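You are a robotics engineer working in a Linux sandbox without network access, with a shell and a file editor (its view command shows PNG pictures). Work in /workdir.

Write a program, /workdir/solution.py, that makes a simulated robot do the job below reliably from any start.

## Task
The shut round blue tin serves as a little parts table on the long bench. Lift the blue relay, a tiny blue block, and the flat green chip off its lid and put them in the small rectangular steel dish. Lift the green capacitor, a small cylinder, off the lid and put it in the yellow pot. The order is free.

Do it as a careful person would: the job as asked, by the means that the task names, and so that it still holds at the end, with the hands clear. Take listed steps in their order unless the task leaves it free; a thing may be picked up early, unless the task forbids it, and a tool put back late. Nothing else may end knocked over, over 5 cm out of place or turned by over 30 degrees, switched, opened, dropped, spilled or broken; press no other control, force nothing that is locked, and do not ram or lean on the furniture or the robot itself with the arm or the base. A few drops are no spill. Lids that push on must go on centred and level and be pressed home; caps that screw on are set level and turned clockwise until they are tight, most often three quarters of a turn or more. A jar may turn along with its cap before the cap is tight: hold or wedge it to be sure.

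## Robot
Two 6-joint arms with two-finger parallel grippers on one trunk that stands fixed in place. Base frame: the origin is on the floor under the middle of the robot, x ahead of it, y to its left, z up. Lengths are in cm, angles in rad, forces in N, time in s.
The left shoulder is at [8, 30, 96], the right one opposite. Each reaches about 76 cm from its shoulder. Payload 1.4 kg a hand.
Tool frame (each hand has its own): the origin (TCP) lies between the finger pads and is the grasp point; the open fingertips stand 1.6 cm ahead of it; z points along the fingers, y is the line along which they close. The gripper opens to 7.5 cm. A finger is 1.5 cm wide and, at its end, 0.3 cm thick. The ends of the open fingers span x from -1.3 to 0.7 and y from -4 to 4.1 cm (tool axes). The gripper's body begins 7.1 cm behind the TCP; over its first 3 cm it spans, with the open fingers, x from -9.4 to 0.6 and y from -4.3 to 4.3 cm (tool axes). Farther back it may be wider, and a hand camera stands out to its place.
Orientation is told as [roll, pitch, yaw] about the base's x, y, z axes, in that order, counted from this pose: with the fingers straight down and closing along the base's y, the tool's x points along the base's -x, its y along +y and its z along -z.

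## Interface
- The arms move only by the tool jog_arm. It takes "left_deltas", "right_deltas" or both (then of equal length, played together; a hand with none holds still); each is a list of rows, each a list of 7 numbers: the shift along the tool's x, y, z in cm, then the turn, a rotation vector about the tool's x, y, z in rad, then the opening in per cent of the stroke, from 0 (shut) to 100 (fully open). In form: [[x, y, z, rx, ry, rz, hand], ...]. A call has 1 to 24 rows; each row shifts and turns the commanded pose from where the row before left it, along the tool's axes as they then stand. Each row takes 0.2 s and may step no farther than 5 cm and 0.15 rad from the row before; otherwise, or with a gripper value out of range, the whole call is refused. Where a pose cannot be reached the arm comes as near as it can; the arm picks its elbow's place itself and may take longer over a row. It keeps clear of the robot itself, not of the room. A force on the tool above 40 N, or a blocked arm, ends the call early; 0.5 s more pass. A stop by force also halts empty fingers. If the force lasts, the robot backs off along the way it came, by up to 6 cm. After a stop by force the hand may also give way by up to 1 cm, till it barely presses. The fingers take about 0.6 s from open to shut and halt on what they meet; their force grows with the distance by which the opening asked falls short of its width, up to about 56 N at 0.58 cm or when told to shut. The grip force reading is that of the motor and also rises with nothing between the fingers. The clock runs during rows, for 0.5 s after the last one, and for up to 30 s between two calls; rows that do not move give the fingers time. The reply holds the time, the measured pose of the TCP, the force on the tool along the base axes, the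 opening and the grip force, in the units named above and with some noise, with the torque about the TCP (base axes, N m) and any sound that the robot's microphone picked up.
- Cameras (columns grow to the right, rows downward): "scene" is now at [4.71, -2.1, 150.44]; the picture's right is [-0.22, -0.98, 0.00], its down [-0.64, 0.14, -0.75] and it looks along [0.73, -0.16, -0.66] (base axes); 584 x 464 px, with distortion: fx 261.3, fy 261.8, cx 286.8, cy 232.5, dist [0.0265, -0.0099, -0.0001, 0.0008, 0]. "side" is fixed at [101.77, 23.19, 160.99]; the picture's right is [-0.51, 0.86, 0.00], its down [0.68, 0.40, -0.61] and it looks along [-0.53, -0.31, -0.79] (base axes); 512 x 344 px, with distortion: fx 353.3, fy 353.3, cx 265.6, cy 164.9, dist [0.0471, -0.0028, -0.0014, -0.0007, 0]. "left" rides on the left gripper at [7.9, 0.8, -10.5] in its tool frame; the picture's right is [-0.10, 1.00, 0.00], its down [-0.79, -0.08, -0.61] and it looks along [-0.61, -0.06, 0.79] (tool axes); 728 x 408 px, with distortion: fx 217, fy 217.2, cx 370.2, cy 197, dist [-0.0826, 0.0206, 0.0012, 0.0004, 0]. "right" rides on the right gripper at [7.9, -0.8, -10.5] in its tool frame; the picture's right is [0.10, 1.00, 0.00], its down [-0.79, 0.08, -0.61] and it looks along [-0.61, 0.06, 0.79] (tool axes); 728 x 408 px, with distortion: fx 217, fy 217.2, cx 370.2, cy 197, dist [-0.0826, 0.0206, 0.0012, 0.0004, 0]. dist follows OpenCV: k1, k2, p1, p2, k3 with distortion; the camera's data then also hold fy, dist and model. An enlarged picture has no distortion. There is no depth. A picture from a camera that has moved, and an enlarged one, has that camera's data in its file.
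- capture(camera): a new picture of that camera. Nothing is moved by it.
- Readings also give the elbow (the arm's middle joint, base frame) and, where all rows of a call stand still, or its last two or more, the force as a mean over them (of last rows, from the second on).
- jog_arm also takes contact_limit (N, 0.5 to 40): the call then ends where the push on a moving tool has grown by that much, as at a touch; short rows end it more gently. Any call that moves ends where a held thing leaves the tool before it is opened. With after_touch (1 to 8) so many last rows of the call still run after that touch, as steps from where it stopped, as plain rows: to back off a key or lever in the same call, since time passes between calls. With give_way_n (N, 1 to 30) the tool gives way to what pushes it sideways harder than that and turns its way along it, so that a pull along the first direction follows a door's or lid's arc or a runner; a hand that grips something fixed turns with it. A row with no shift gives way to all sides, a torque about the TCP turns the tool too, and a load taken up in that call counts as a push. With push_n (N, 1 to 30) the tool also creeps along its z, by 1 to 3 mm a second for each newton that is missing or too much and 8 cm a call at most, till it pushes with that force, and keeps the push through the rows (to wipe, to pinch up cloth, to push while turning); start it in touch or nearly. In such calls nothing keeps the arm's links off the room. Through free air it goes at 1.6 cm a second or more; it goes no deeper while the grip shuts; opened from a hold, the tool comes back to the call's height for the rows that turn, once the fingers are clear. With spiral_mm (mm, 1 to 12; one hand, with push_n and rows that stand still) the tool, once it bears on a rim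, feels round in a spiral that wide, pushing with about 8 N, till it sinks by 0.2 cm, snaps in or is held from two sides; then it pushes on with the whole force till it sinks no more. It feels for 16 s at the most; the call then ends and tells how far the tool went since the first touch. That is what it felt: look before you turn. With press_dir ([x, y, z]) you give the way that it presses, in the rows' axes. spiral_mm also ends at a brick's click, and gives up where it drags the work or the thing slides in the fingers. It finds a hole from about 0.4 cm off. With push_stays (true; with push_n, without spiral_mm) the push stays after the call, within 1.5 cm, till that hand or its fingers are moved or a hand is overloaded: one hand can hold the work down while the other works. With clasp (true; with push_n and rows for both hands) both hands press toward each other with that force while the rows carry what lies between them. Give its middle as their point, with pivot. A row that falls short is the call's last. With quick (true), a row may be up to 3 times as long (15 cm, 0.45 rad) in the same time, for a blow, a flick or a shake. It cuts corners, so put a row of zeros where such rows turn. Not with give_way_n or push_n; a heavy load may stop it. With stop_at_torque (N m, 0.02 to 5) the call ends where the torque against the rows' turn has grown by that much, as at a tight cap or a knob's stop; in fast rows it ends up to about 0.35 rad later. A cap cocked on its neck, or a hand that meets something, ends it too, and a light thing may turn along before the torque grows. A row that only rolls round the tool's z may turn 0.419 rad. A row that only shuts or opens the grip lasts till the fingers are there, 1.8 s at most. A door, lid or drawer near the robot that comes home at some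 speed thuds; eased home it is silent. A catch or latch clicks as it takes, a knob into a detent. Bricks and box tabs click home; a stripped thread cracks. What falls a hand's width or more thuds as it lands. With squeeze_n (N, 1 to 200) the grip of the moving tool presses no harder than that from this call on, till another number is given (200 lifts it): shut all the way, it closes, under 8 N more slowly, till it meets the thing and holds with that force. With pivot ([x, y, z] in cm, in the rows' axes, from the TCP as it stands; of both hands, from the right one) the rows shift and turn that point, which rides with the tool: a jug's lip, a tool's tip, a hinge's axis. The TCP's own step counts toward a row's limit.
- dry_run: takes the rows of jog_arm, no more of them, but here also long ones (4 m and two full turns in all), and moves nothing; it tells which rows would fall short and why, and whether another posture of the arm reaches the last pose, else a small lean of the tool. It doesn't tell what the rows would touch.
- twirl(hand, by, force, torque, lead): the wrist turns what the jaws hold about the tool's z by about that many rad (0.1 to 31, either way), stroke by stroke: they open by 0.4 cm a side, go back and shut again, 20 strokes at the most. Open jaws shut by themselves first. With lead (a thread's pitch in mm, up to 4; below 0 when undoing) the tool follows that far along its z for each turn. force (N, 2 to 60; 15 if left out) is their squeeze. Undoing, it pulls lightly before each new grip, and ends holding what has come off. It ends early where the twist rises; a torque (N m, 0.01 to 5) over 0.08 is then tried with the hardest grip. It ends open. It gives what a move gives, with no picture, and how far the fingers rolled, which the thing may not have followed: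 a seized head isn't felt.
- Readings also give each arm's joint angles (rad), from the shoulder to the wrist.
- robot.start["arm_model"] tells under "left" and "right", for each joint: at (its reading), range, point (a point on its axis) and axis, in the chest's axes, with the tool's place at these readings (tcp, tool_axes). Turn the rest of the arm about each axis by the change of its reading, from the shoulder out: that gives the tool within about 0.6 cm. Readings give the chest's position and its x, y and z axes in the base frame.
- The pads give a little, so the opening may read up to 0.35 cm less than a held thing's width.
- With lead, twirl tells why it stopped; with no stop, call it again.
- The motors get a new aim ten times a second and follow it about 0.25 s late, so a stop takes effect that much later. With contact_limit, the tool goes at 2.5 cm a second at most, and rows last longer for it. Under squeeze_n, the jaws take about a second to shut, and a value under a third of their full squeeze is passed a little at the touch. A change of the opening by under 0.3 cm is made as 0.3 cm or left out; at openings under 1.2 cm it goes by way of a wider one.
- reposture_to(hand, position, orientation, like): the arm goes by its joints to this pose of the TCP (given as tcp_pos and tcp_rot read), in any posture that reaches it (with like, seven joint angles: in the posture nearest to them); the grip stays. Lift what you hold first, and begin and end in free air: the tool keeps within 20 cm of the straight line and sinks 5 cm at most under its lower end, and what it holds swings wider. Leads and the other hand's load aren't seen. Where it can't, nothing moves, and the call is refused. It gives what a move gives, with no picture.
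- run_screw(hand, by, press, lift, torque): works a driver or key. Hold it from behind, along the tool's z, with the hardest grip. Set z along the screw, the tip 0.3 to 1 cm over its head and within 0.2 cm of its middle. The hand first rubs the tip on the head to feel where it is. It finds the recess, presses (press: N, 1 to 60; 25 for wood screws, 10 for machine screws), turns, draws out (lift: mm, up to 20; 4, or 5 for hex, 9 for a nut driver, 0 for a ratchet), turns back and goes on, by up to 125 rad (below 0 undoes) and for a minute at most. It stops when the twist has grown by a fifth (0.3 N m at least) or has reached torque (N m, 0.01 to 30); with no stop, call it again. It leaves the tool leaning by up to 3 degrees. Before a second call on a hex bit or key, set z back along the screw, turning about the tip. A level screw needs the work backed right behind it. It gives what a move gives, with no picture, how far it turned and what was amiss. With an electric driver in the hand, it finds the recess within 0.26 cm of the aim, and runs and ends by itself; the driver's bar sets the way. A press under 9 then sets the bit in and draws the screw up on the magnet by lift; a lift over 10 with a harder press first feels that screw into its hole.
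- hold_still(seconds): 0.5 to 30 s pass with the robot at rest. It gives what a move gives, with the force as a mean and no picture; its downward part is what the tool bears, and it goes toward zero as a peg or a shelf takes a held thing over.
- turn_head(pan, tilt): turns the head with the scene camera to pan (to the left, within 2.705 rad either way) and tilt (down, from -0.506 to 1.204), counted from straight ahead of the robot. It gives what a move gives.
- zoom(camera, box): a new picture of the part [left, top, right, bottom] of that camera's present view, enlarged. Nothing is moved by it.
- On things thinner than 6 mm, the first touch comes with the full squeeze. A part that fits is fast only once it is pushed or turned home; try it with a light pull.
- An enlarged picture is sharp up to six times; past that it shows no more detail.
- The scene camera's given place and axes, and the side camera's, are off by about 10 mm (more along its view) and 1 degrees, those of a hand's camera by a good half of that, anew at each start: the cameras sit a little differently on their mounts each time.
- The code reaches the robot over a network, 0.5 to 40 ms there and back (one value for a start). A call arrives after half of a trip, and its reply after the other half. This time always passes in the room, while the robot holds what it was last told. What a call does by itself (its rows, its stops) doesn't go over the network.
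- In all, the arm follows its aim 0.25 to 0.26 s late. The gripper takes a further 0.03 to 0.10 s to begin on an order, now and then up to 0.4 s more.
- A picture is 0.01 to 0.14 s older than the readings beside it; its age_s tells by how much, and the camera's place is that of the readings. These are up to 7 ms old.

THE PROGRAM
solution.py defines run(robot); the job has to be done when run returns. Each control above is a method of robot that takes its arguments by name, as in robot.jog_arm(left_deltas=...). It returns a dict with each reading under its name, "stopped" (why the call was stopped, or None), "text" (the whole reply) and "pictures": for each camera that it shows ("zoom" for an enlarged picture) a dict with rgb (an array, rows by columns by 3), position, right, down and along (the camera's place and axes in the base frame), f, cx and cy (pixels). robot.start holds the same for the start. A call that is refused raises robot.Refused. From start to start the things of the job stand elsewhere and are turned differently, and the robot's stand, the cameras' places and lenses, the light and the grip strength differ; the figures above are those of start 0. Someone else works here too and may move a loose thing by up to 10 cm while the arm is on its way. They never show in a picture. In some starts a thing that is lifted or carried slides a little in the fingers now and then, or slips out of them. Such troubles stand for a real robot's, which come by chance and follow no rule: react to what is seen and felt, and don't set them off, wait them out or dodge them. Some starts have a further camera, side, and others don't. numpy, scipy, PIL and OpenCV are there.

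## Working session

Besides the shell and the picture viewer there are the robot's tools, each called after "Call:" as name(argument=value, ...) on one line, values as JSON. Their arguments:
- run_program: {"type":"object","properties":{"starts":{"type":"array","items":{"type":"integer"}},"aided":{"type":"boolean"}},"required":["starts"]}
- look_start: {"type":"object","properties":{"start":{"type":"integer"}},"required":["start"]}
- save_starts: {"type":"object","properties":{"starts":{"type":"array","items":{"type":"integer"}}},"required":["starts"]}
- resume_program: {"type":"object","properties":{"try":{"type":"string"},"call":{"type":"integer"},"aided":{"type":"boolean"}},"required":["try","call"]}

Start 0 reads:
clock: 0.0
left_tcp_pos: [39.75, 29.92, 88.55]
left_tcp_rot: [-0.007, -0.002, -0.005]
left_ft_force: [0.8, -1.1, 0.2]
left_moment: [0.02, 0.01, -0.02]
left_finger_gap: 7.5
left_grasp_force: 0.1
left_joint angles: [0.0, 0.466, 0.0, 1.625, 1.047, 1.564, -0.005]
left_elbow: [19.88, 29.99, 119.6]
right_tcp_pos: [39.78, -29.93, 88.41]
right_tcp_rot: [0.0, -0.003, 0.007]
right_ft_force: [0.2, -0.3, -0.2]
right_moment: [0.0, -0.02, 0.0]
right_finger_gap: 7.5
right_grasp_force: 0.2
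right_joint angles: [0.002, 0.468, 0.0, 1.628, 1.042, 1.571, -0.005]
right_elbow: [19.91, -30.0, 119.6]
chest position: [0.01, 0.01, 96.02]
chest axes: [[1.0, 0.0, 0.0], [0.0, 1.0, 0.0], [0.0, 0.0, 1.0]]
head pan, tilt: [-0.222, 0.721]
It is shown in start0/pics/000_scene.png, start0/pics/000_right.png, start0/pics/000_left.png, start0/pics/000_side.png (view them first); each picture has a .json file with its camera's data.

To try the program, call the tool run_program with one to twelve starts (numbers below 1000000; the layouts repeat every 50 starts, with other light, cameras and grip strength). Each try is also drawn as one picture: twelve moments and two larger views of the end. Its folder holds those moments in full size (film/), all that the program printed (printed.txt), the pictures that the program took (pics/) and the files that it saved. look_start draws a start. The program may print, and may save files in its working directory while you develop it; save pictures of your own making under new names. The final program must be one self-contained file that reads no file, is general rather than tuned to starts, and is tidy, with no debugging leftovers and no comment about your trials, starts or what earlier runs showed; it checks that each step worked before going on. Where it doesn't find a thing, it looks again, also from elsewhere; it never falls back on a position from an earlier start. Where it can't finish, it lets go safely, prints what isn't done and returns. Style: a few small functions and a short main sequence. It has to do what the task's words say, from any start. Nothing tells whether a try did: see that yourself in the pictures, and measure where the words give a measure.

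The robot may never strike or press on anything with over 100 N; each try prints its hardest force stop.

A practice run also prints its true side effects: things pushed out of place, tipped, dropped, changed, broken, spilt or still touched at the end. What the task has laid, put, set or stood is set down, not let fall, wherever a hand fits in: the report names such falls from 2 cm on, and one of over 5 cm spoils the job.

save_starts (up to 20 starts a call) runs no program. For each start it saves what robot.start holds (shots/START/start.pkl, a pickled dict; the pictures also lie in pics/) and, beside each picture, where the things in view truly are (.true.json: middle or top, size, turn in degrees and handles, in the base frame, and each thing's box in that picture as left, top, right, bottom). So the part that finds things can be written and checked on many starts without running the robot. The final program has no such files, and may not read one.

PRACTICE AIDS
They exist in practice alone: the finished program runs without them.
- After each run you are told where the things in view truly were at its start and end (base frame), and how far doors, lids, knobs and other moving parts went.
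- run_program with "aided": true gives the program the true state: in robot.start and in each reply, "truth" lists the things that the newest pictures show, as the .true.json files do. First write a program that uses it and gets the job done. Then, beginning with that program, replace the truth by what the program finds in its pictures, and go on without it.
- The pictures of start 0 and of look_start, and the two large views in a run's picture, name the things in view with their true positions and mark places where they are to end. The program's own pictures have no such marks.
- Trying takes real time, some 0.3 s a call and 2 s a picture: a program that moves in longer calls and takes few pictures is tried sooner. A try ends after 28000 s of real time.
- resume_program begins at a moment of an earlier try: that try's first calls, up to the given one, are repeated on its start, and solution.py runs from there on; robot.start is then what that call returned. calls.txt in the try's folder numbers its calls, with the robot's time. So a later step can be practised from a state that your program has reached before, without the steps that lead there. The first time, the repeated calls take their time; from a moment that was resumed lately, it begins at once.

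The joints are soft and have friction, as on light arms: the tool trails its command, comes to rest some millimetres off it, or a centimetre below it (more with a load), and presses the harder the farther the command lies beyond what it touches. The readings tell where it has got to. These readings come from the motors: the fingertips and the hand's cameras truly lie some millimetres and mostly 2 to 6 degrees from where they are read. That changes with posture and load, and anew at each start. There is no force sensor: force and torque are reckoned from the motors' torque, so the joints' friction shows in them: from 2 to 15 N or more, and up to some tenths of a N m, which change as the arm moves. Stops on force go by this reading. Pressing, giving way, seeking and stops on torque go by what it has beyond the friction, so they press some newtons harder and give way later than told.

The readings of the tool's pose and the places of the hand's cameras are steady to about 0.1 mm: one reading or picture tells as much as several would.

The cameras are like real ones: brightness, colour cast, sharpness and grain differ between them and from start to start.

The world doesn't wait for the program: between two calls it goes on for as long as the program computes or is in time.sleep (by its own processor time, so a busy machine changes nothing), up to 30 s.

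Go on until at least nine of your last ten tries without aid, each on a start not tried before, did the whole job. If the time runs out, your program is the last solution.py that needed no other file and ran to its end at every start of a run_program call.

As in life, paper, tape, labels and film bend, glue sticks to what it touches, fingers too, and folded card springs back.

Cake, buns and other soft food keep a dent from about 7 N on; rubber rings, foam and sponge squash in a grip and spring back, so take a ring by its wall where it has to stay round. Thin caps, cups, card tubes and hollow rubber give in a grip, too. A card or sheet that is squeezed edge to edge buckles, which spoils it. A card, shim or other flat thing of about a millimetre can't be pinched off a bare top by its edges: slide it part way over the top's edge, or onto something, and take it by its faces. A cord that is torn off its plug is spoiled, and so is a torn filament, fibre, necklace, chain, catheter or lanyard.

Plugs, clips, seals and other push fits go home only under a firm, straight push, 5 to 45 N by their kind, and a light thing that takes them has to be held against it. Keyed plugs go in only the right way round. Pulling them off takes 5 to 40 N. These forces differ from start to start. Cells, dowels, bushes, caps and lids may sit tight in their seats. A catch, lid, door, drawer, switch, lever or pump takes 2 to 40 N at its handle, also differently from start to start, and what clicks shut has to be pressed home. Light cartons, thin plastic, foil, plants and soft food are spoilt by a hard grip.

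```bash
cd /workdir; ls -laR . | head -50; cat start0/pics/*.json; nproc; free -g; python3 -c "import numpy, scipy, cv2, PIL; print(numpy.__version__, scipy.__version__, cv2.__version__, PIL.__version__)"; pip list 2>/dev/null
```

```text
.:
total 16
drwxr-xr-x  4 agent agent 4096 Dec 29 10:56 .
drwxr-xr-x 22 root  root  4096 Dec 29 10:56 ..
drwxr-xr-x  2 agent agent 4096 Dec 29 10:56 pics
drwxr-xr-x  3 agent agent 4096 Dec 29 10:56 start0

./pics:
total 8
drwxr-xr-x 2 agent agent 4096 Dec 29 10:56 .
drwxr-xr-x 4 agent agent 4096 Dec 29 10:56 ..

./start0:
total 12
drwxr-xr-x 3 agent agent 4096 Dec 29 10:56 .
drwxr-xr-x 4 agent agent 4096 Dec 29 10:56 ..
drwxr-xr-x 2 agent agent 4096 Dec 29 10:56 pics

./start0/pics:
total 1460
drwxr-xr-x 2 agent agent   4096 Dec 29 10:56 .
drwxr-xr-x 3 agent agent   4096 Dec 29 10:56 ..
-rw-r--r-- 1 agent agent    273 Jan  1  1970 000_left.json
-rw-r--r-- 1 agent agent 329943 Jan  1  1970 000_left.png
-rw-r--r-- 1 agent agent    275 Jan  1  1970 000_right.json
-rw-r--r-- 1 agent agent 448111 Jan  1  1970 000_right.png
-rw-r--r-- 1 agent agent    274 Jan  1  1970 000_scene.json
-rw-r--r-- 1 agent agent 401372 Jan  1  1970 000_scene.png
-rw-r--r-- 1 agent agent    277 Jan  1  1970 000_side.json
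-rw-r--r-- 1 agent agent 285132 Jan  1  1970 000_side.png
{"position": [31.69, 30.74, 98.97], "right": [0.1026, 0.9947, -0.0063], "down": [0.7849, -0.0771, 0.6148], "along": [0.6111, -0.068, -0.7887], "f": 217.0, "cx": 370.2, "cy": 197.0, "fy": 217.2, "dist": [-0.0826, 0.0206, 0.0012, 0.0004, 0], "model": "radial", "age_s": 0.03}{"position": [31.91, -30.82, 98.92], "right": [-0.1045, 0.9945, -0.0001], "down": [0.7845, 0.0824, 0.6147], "along": [0.6113, 0.0642, -0.7888], "f": 217.0, "cx": 370.2, "cy": 197.0, "fy": 217.2, "dist": [-0.0826, 0.0206, 0.0012, 0.0004, 0], "model": "radial", "age_s": 0.023}{"position": [4.71, -2.1, 150.44], "right": [-0.2194, -0.9756, 0.0], "down": [-0.6436, 0.1447, -0.7516], "along": [0.7332, -0.1649, -0.6597], "f": 261.3, "cx": 286.8, "cy": 232.5, "fy": 261.8, "dist": [0.0265, -0.0099, -0.0001, 0.0008, 0], "model": "radial", "age_s": 0.052}{"position": [101.77, 23.19, 160.99], "right": [-0.5072, 0.8618, 0.0], "down": [0.6805, 0.4005, -0.6136], "along": [-0.5288, -0.3112, -0.7896], "f": 353.3, "cx": 265.6, "cy": 164.9, "fy": 353.3, "dist": [0.0471, -0.0028, -0.0014, -0.0007, 0], "model": "radial", "age_s": 0.069}2
               total        used        free      shared  buff/cache   available
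Mem:               3           0           3           0           0           3
Swap:              0           0           0
2.3.5 1.16.1 4.12.0 12.3.0
```

View /workdir/start0/pics/000_scene.png

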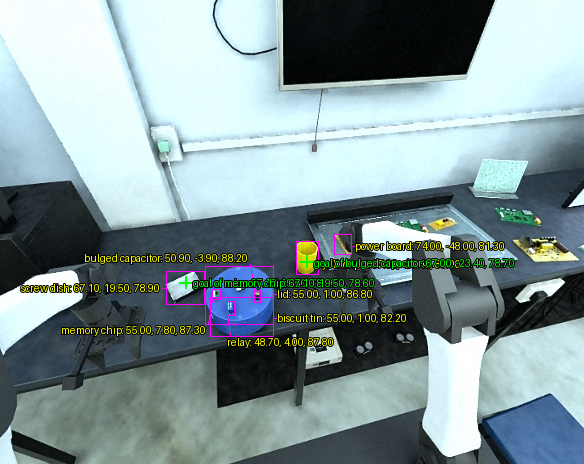

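View /workdir/start0/pics/000_right.png

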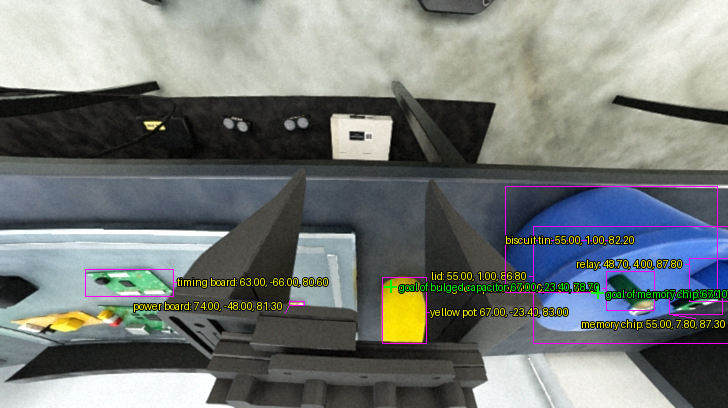

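View /workdir/start0/pics/000_left.png

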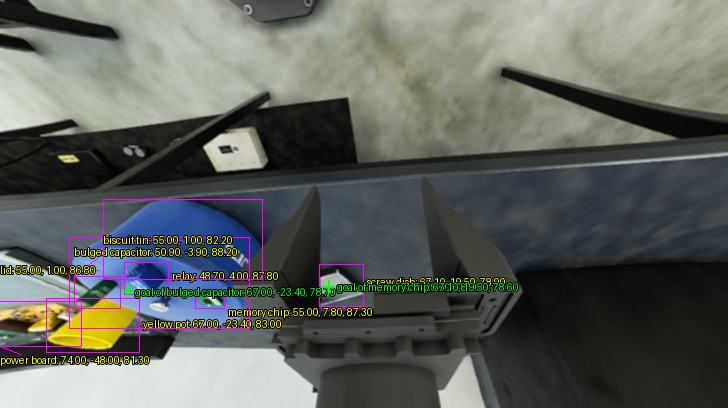

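View /workdir/start0/pics/000_side.png

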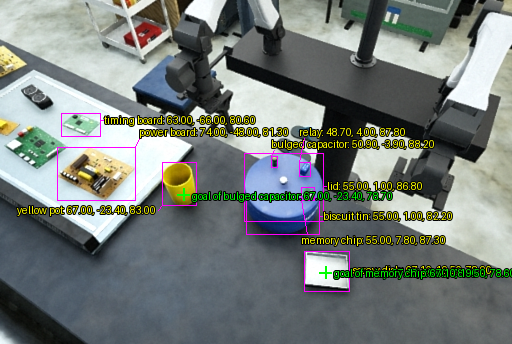

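Call:
save_starts(starts=[0,1,2,3,4,5,6,7,8,9,10,11,12,13,14,15,16,17,18,19])

```text
shots/0: start.pkl, pics/000_scene.true.json, pics/000_right.true.json, pics/000_left.true.json, pics/000_side.true.json
shots/1: start.pkl, pics/000_scene.true.json, pics/000_right.true.json, pics/000_left.true.json, pics/000_side.true.json
shots/2: start.pkl, pics/000_scene.true.json, pics/000_right.true.json, pics/000_left.true.json, pics/000_side.true.json
shots/3: start.pkl, pics/000_scene.true.json, pics/000_right.true.json, pics/000_left.true.json, pics/000_side.true.json
shots/4: start.pkl, pics/000_scene.true.json, pics/000_right.true.json, pics/000_left.true.json, pics/000_side.true.json
shots/5: start.pkl, pics/000_scene.true.json, pics/000_right.true.json, pics/000_left.true.json, pics/000_side.true.json
shots/6: start.pkl, pics/000_scene.true.json, pics/000_right.true.json, pics/000_left.true.json, pics/000_side.true.json
shots/7: start.pkl, pics/000_scene.true.json, pics/000_right.true.json, pics/000_left.true.json, pics/000_side.true.json
shots/8: start.pkl, pics/000_scene.true.json, pics/000_right.true.json, pics/000_left.true.json, pics/000_side.true.json
shots/9: start.pkl, pics/000_scene.true.json, pics/000_right.true.json, pics/000_left.true.json, pics/000_side.true.json
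shots/10: start.pkl, pics/000_scene.true.json, pics/000_right.true.json, pics/000_left.true.json, pics/000_side.true.json
shots/11: start.pkl, pics/000_scene.true.json, pics/000_right.true.json, pics/000_left.true.json, pics/000_side.true.json
shots/12: start.pkl, pics/000_scene.true.json, pics/000_right.true.json, pics/000_left.true.json, pics/000_side.true.json
shots/13: start.pkl, pics/000_scene.true.json, pics/000_right.true.json, pics/000_left.true.json, pics/000_side.true.json
shots/14: start.pkl, pics/000_scene.true.json, pics/000_right.true.json, pics/000_left.true.json, pics/000_side.true.json
shots/15: start.pkl, pics/000_scene.true.json, pics/000_right.true.json, pics/000_left.true.json, pics/000_side.true.json
shots/16: start.pkl, pics/000_scene.true.json, pics/000_right.true.json, pics/000_left.true.json, pics/000_side.true.json
shots/17: start.pkl, pics/000_scene.true.json, pics/000_right.true.json, pics/000_left.true.json, pics/000_side.true.json
shots/18: start.pkl, pics/000_scene.true.json, pics/000_right.true.json, pics/000_left.true.json, pics/000_side.true.json
shots/19: start.pkl, pics/000_scene.true.json, pics/000_right.true.json, pics/000_left.true.json, pics/000_side.true.json
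```

```bash
cd /workdir; ls shots/0 shots/0/pics; cat shots/0/pics/000_scene.true.json; echo; cat shots/0/pics/000_side.true.json; echo; python3 -c "
import pickle
d=pickle.load(open('shots/0/start.pkl','rb'))
for k,v in d.items():
    if k=='pictures':
        for c,p in v.items():
            print(c,{a:(b if a!='rgb' else b.shape) for a,b in p.items()})
    else: print(k,repr(v))
"
```

```text
shots/0:
pics
start.pkl

shots/0/pics:
000_left.json
000_left.png
000_left.true.json
000_right.json
000_right.png
000_right.true.json
000_scene.json
000_scene.png
000_scene.true.json
000_side.json
000_side.png
000_side.true.json
{"time_s": 0.0, "things": [{"name": "bulged capacitor", "centre": [50.9, -3.9, 88.2], "size": [2.6, 1.5, 2.8], "yaw": 180.0, "tilt": 4, "foot_top_z": [86.7, 89.7], "box": [254, 290, 260, 302]}, {"name": "yellow pot", "centre": [67.0, -23.4, 83.0], "size": [7.6, 7.4, 10.0], "yaw": -103.0, "tilt": 0, "foot_top_z": [78.0, 88.0], "box": [296, 241, 318, 274]}, {"name": "relay", "centre": [48.7, 4.0, 87.8], "size": [3.3, 1.6, 2.0], "yaw": -180.0, "tilt": 4, "foot_top_z": [86.7, 88.9], "box": [227, 301, 234, 315]}, {"name": "screw dish", "centre": [67.1, 19.5, 78.9], "size": [10.0, 8.0, 1.8], "yaw": -65.0, "tilt": 0, "foot_top_z": [78.0, 79.8], "box": [166, 271, 204, 304]}, {"name": "memory chip", "centre": [55.0, 7.8, 87.3], "size": [2.8, 2.2, 0.9], "yaw": -180.0, "tilt": 4, "foot_top_z": [86.7, 87.8], "box": [212, 289, 220, 299]}, {"name": "lid", "centre": [55.0, 1.0, 86.8], "size": [20.2, 20.2, 3.4], "yaw": -180.0, "tilt": 0, "foot_top_z": [85.1, 88.5], "handles": [[55.0, 1.0, 88.0]], "box": [205, 266, 273, 324]}, {"name": "biscuit tin", "centre": [55.0, 1.0, 82.2], "size": [19.6, 19.6, 8.5], "yaw": -180.0, "tilt": 0, "foot_top_z": [78.0, 86.5], "box": [210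, 297, 273, 336]}, {"name": "power board", "centre": [74.0, -48.0, 81.3], "size": [17.0, 12.0, 2.7], "yaw": -87.0, "tilt": 0, "foot_top_z": [80.0, 82.7], "box": [334, 234, 351, 254]}, {"name": "timing board", "centre": [63.0, -66.0, 80.6], "size": [10.0, 6.0, 1.2], "yaw": -85.0, "tilt": 0, "foot_top_z": [80.0, 81.2]}]}
{"time_s": 0.0, "things": [{"name": "bulged capacitor", "centre": [50.9, -3.9, 88.2], "size": [2.6, 1.5, 2.8], "yaw": 180.0, "tilt": 4, "foot_top_z": [86.7, 89.7], "box": [271, 156, 277, 167]}, {"name": "yellow pot", "centre": [67.0, -23.4, 83.0], "size": [7.6, 7.4, 10.0], "yaw": -103.0, "tilt": 0, "foot_top_z": [78.0, 88.0], "box": [162, 162, 196, 205]}, {"name": "relay", "centre": [48.7, 4.0, 87.8], "size": [3.3, 1.6, 2.0], "yaw": -180.0, "tilt": 4, "foot_top_z": [86.7, 88.9], "box": [299, 162, 310, 176]}, {"name": "screw dish", "centre": [67.1, 19.5, 78.9], "size": [10.0, 8.0, 1.8], "yaw": -65.0, "tilt": 0, "foot_top_z": [78.0, 79.8], "box": [304, 251, 349, 291]}, {"name": "memory chip", "centre": [55.0, 7.8, 87.3], "size": [2.8, 2.2, 0.9], "yaw": -180.0, "tilt": 4, "foot_top_z": [86.7, 87.8], "box": [301, 187, 314, 200]}, {"name": "lid", "centre": [55.0, 1.0, 86.8], "size": [20.2, 20.2, 3.4], "yaw": -180.0, "tilt": 0, "foot_top_z": [85.1, 88.5], "handles": [[55.0, 1.0, 88.0]], "box": [244, 153, 323, 221]}, {"name": "biscuit tin", "centre": [55.0, 1.0, 82.2], "size": [19.6, 19.6, 8.5], "yaw": -180.0, "tilt": 0, "foot_top_z": [78.0, 86.5], "box": [246, 198, 319, 234]}, {"name": "power board", "centre": [74.0, -48.0, 81.3], "size": [17.0, 12.0, 2.7], "yaw": -87.0, "tilt": 0, "foot_top_z": [80.0, 82.7], "box": [57, 147, 135, 200]}, {"name": "timing board", "centre": [63.0, -66.0, 80.6], "size": [10.0, 6.0, 1.2], "yaw": -85.0, "tilt": 0, "foot_top_z": [80.0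, 81.2], "box": [61, 113, 100, 136]}]}
stopped None
text 'clock: 0.0\nleft_tcp_pos: [39.75, 29.92, 88.55]\nleft_tcp_rot: [-0.007, -0.002, -0.005]\nleft_ft_force: [0.8, -1.1, 0.2]\nleft_moment: [0.02, 0.01, -0.02]\nleft_finger_gap: 7.5\nleft_grasp_force: 0.1\nleft_joint angles: [0.0, 0.466, 0.0, 1.625, 1.047, 1.564, -0.005]\nleft_elbow: [19.88, 29.99, 119.6]\nright_tcp_pos: [39.78, -29.93, 88.41]\nright_tcp_rot: [0.0, -0.003, 0.007]\nright_ft_force: [0.2, -0.3, -0.2]\nright_moment: [0.0, -0.02, 0.0]\nright_finger_gap: 7.5\nright_grasp_force: 0.2\nright_joint angles: [0.002, 0.468, 0.0, 1.628, 1.042, 1.571, -0.005]\nright_elbow: [19.91, -30.0, 119.6]\nchest position: [0.01, 0.01, 96.02]\nchest axes: [[1.0, 0.0, 0.0], [0.0, 1.0, 0.0], [0.0, 0.0, 1.0]]\nhead pan, tilt: [-0.222, 0.721]'
clock 0.0
left_tcp_pos [39.75, 29.92, 88.55]
left_tcp_rot [-0.007, -0.002, -0.005]
left_ft_force [0.8, -1.1, 0.2]
left_moment [0.02, 0.01, -0.02]
left_finger_gap 7.5
left_grasp_force 0.1
left_joint angles [0.0, 0.466, 0.0, 1.625, 1.047, 1.564, -0.005]
left_elbow [19.88, 29.99, 119.6]
right_tcp_pos [39.78, -29.93, 88.41]
right_tcp_rot [0.0, -0.003, 0.007]
right_ft_force [0.2, -0.3, -0.2]
right_moment [0.0, -0.02, 0.0]
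right_finger_gap 7.5
right_grasp_force 0.2
right_joint angles [0.002, 0.468, 0.0, 1.628, 1.042, 1.571, -0.005]
right_elbow [19.91, -30.0, 119.6]
chest position [0.01, 0.01, 96.02]
chest axes [[1.0, 0.0, 0.0], [0.0, 1.0, 0.0], [0.0, 0.0, 1.0]]
head pan, tilt [-0.222, 0.721]
scene {'position': array([  4.71,  -2.1 , 150.44]), 'right': array([-0.2194, -0.9756,  0.    ]), 'down': array([-0.6436,  0.1447, -0.7516]), 'along': array([ 0.7332, -0.1649, -0.6597]), 'f': 261.3, 'cx': 286.8, 'cy': 232.5, 'fy': 261.8, 'dist': array([ 0.0265, -0.0099, -0.0001,  0.0008,  0.    ]), 'model': 'radial', 'age_s': 0.052, 'rgb': (464, 584, 3)}
right {'position': array([ 31.91, -30.82,  98.92]), 'right': array([-1.045e-01,  9.945e-01, -1.000e-04]), 'down': array([0.7845, 0.0824, 0.6147]), 'along': array([ 0.6113,  0.0642, -0.7888]), 'f': 217.0, 'cx': 370.2, 'cy': 197.0, 'fy': 217.2, 'dist': array([-0.0826,  0.0206,  0.0012,  0.0004,  0.    ]), 'model': 'radial', 'age_s': 0.023, 'rgb': (408, 728, 3)}
left {'position': array([31.69, 30.74, 98.97]), 'right': array([ 0.1026,  0.9947, -0.0063]), 'down': array([ 0.7849, -0.0771,  0.6148]), 'along': array([ 0.6111, -0.068 , -0.7887]), 'f': 217.0, 'cx': 370.2, 'cy': 197.0, 'fy': 217.2, 'dist': array([-0.0826,  0.0206,  0.0012,  0.0004,  0.    ]), 'model': 'radial', 'age_s': 0.03, 'rgb': (408, 728, 3)}
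side {'position': array([101.77,  23.19, 160.99]), 'right': array([-0.5072,  0.8618,  0.    ]), 'down': array([ 0.6805,  0.4005, -0.6136]), 'along': array([-0.5288, -0.3112, -0.7896]), 'f': 353.3, 'cx': 265.6, 'cy': 164.9, 'fy': 353.3, 'dist': array([ 0.0471, -0.0028, -0.0014, -0.0007,  0.    ]), 'model': 'radial', 'age_s': 0.069, 'rgb': (344, 512, 3)}
arm_model {'left': {'at': [-0.00017, 0.46583, 0.0, 1.6256, 1.04755, 1.56382, -0.00471], 'range': [[-2.58309, 3.01942], [-1.53589, 2.05949], [0.0, 0.0], [0.03491, 3.05433], [-1.53589, 1.53589], [0.03491, 3.10669], [-2.05949, 2.05949]], 'point': [[6.0, 30.0, -4.09], [8.0, 30.0, 0.0], [8.0, 30.0, 0.0], [19.86, 30.0, 23.59], [44.1, 30.0, 16.6], [48.07, 30.01, 9.21], [44.12, 29.98, 5.67]], 'axis': [[0.0, 0.0, -1.0], [-0.0002, 1.0, 0.0], [0.0, 0.0, 0.0], [-0.0002, 1.0, 0.0], [-0.0002, 1.0, 0.0], [1.0, 0.0002, 0.0025], [-0.0025, 0.007, 1.0]], 'slides': [False, False, False, False, False, False, False], 'tcp': [39.76, 29.91, -7.44], 'tool_axes': [[-1.0, 0.0045, -0.0026], [0.0046, 1.0, -0.007], [0.0025, -0.007, -1.0]]}, 'right': {'at': [0.00262, 0.46757, 0.0, 1.62839, 1.04231, 1.57045, -0.00471], 'range': [[-2.58309, 3.01942], [-1.53589, 2.05949], [0.0, 0.0], [0.03491, 3.05433], [-1.53589, 1.53589], [0.03491, 3.10669], [-2.05949, 2.05949]], 'point': [[6.0, -30.0, -4.09], [8.0, -29.99, 0.0], [8.0, -29.99, 0.0], [19.9, -29.96, 23.57], [44.11, -29.9, 16.47], [48.08, -29.89, 9.09], [44.14, -29.9, 5.54]], 'axis': [[0.0, 0.0, 1.0], [-0.0026, 1.0, 0.0], [0.0, 0.0, 0.0], [-0.0026, 1.0, 0.0], [-0.0026, 1.0, 0.0], [-1.0, -0.0026, -0.0032], [0.0032, 0.0003, -1.0]], 'slides': [False, False, False, False, False, False, False], 'tcp': [39.78, -29.93, -7.57], 'tool_axes': [[-1.0, -0.0074, -0.0032], [-0.0074, 1.0, 0.0003], [0.0032, 0.0003, -1.0]]}}
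```

Call:
save_starts(starts=[20,21,22,23,24,25,26,27,28,29])

```text
shots/20: start.pkl, pics/000_scene.true.json, pics/000_right.true.json, pics/000_left.true.json, pics/000_side.true.json
shots/21: start.pkl, pics/000_scene.true.json, pics/000_right.true.json, pics/000_left.true.json, pics/000_side.true.json
shots/22: start.pkl, pics/000_scene.true.json, pics/000_right.true.json, pics/000_left.true.json, pics/000_side.true.json
shots/23: start.pkl, pics/000_scene.true.json, pics/000_right.true.json, pics/000_left.true.json, pics/000_side.true.json
shots/24: start.pkl, pics/000_scene.true.json, pics/000_right.true.json, pics/000_left.true.json, pics/000_side.true.json
shots/25: start.pkl, pics/000_scene.true.json, pics/000_right.true.json, pics/000_left.true.json, pics/000_side.true.json
shots/26: start.pkl, pics/000_scene.true.json, pics/000_right.true.json, pics/000_left.true.json, pics/000_side.true.json
shots/27: start.pkl, pics/000_scene.true.json, pics/000_right.true.json, pics/000_left.true.json, pics/000_side.true.json
shots/28: start.pkl, pics/000_scene.true.json, pics/000_right.true.json, pics/000_left.true.json, pics/000_side.true.json
shots/29: start.pkl, pics/000_scene.true.json, pics/000_right.true.json, pics/000_left.true.json, pics/000_side.true.json
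```

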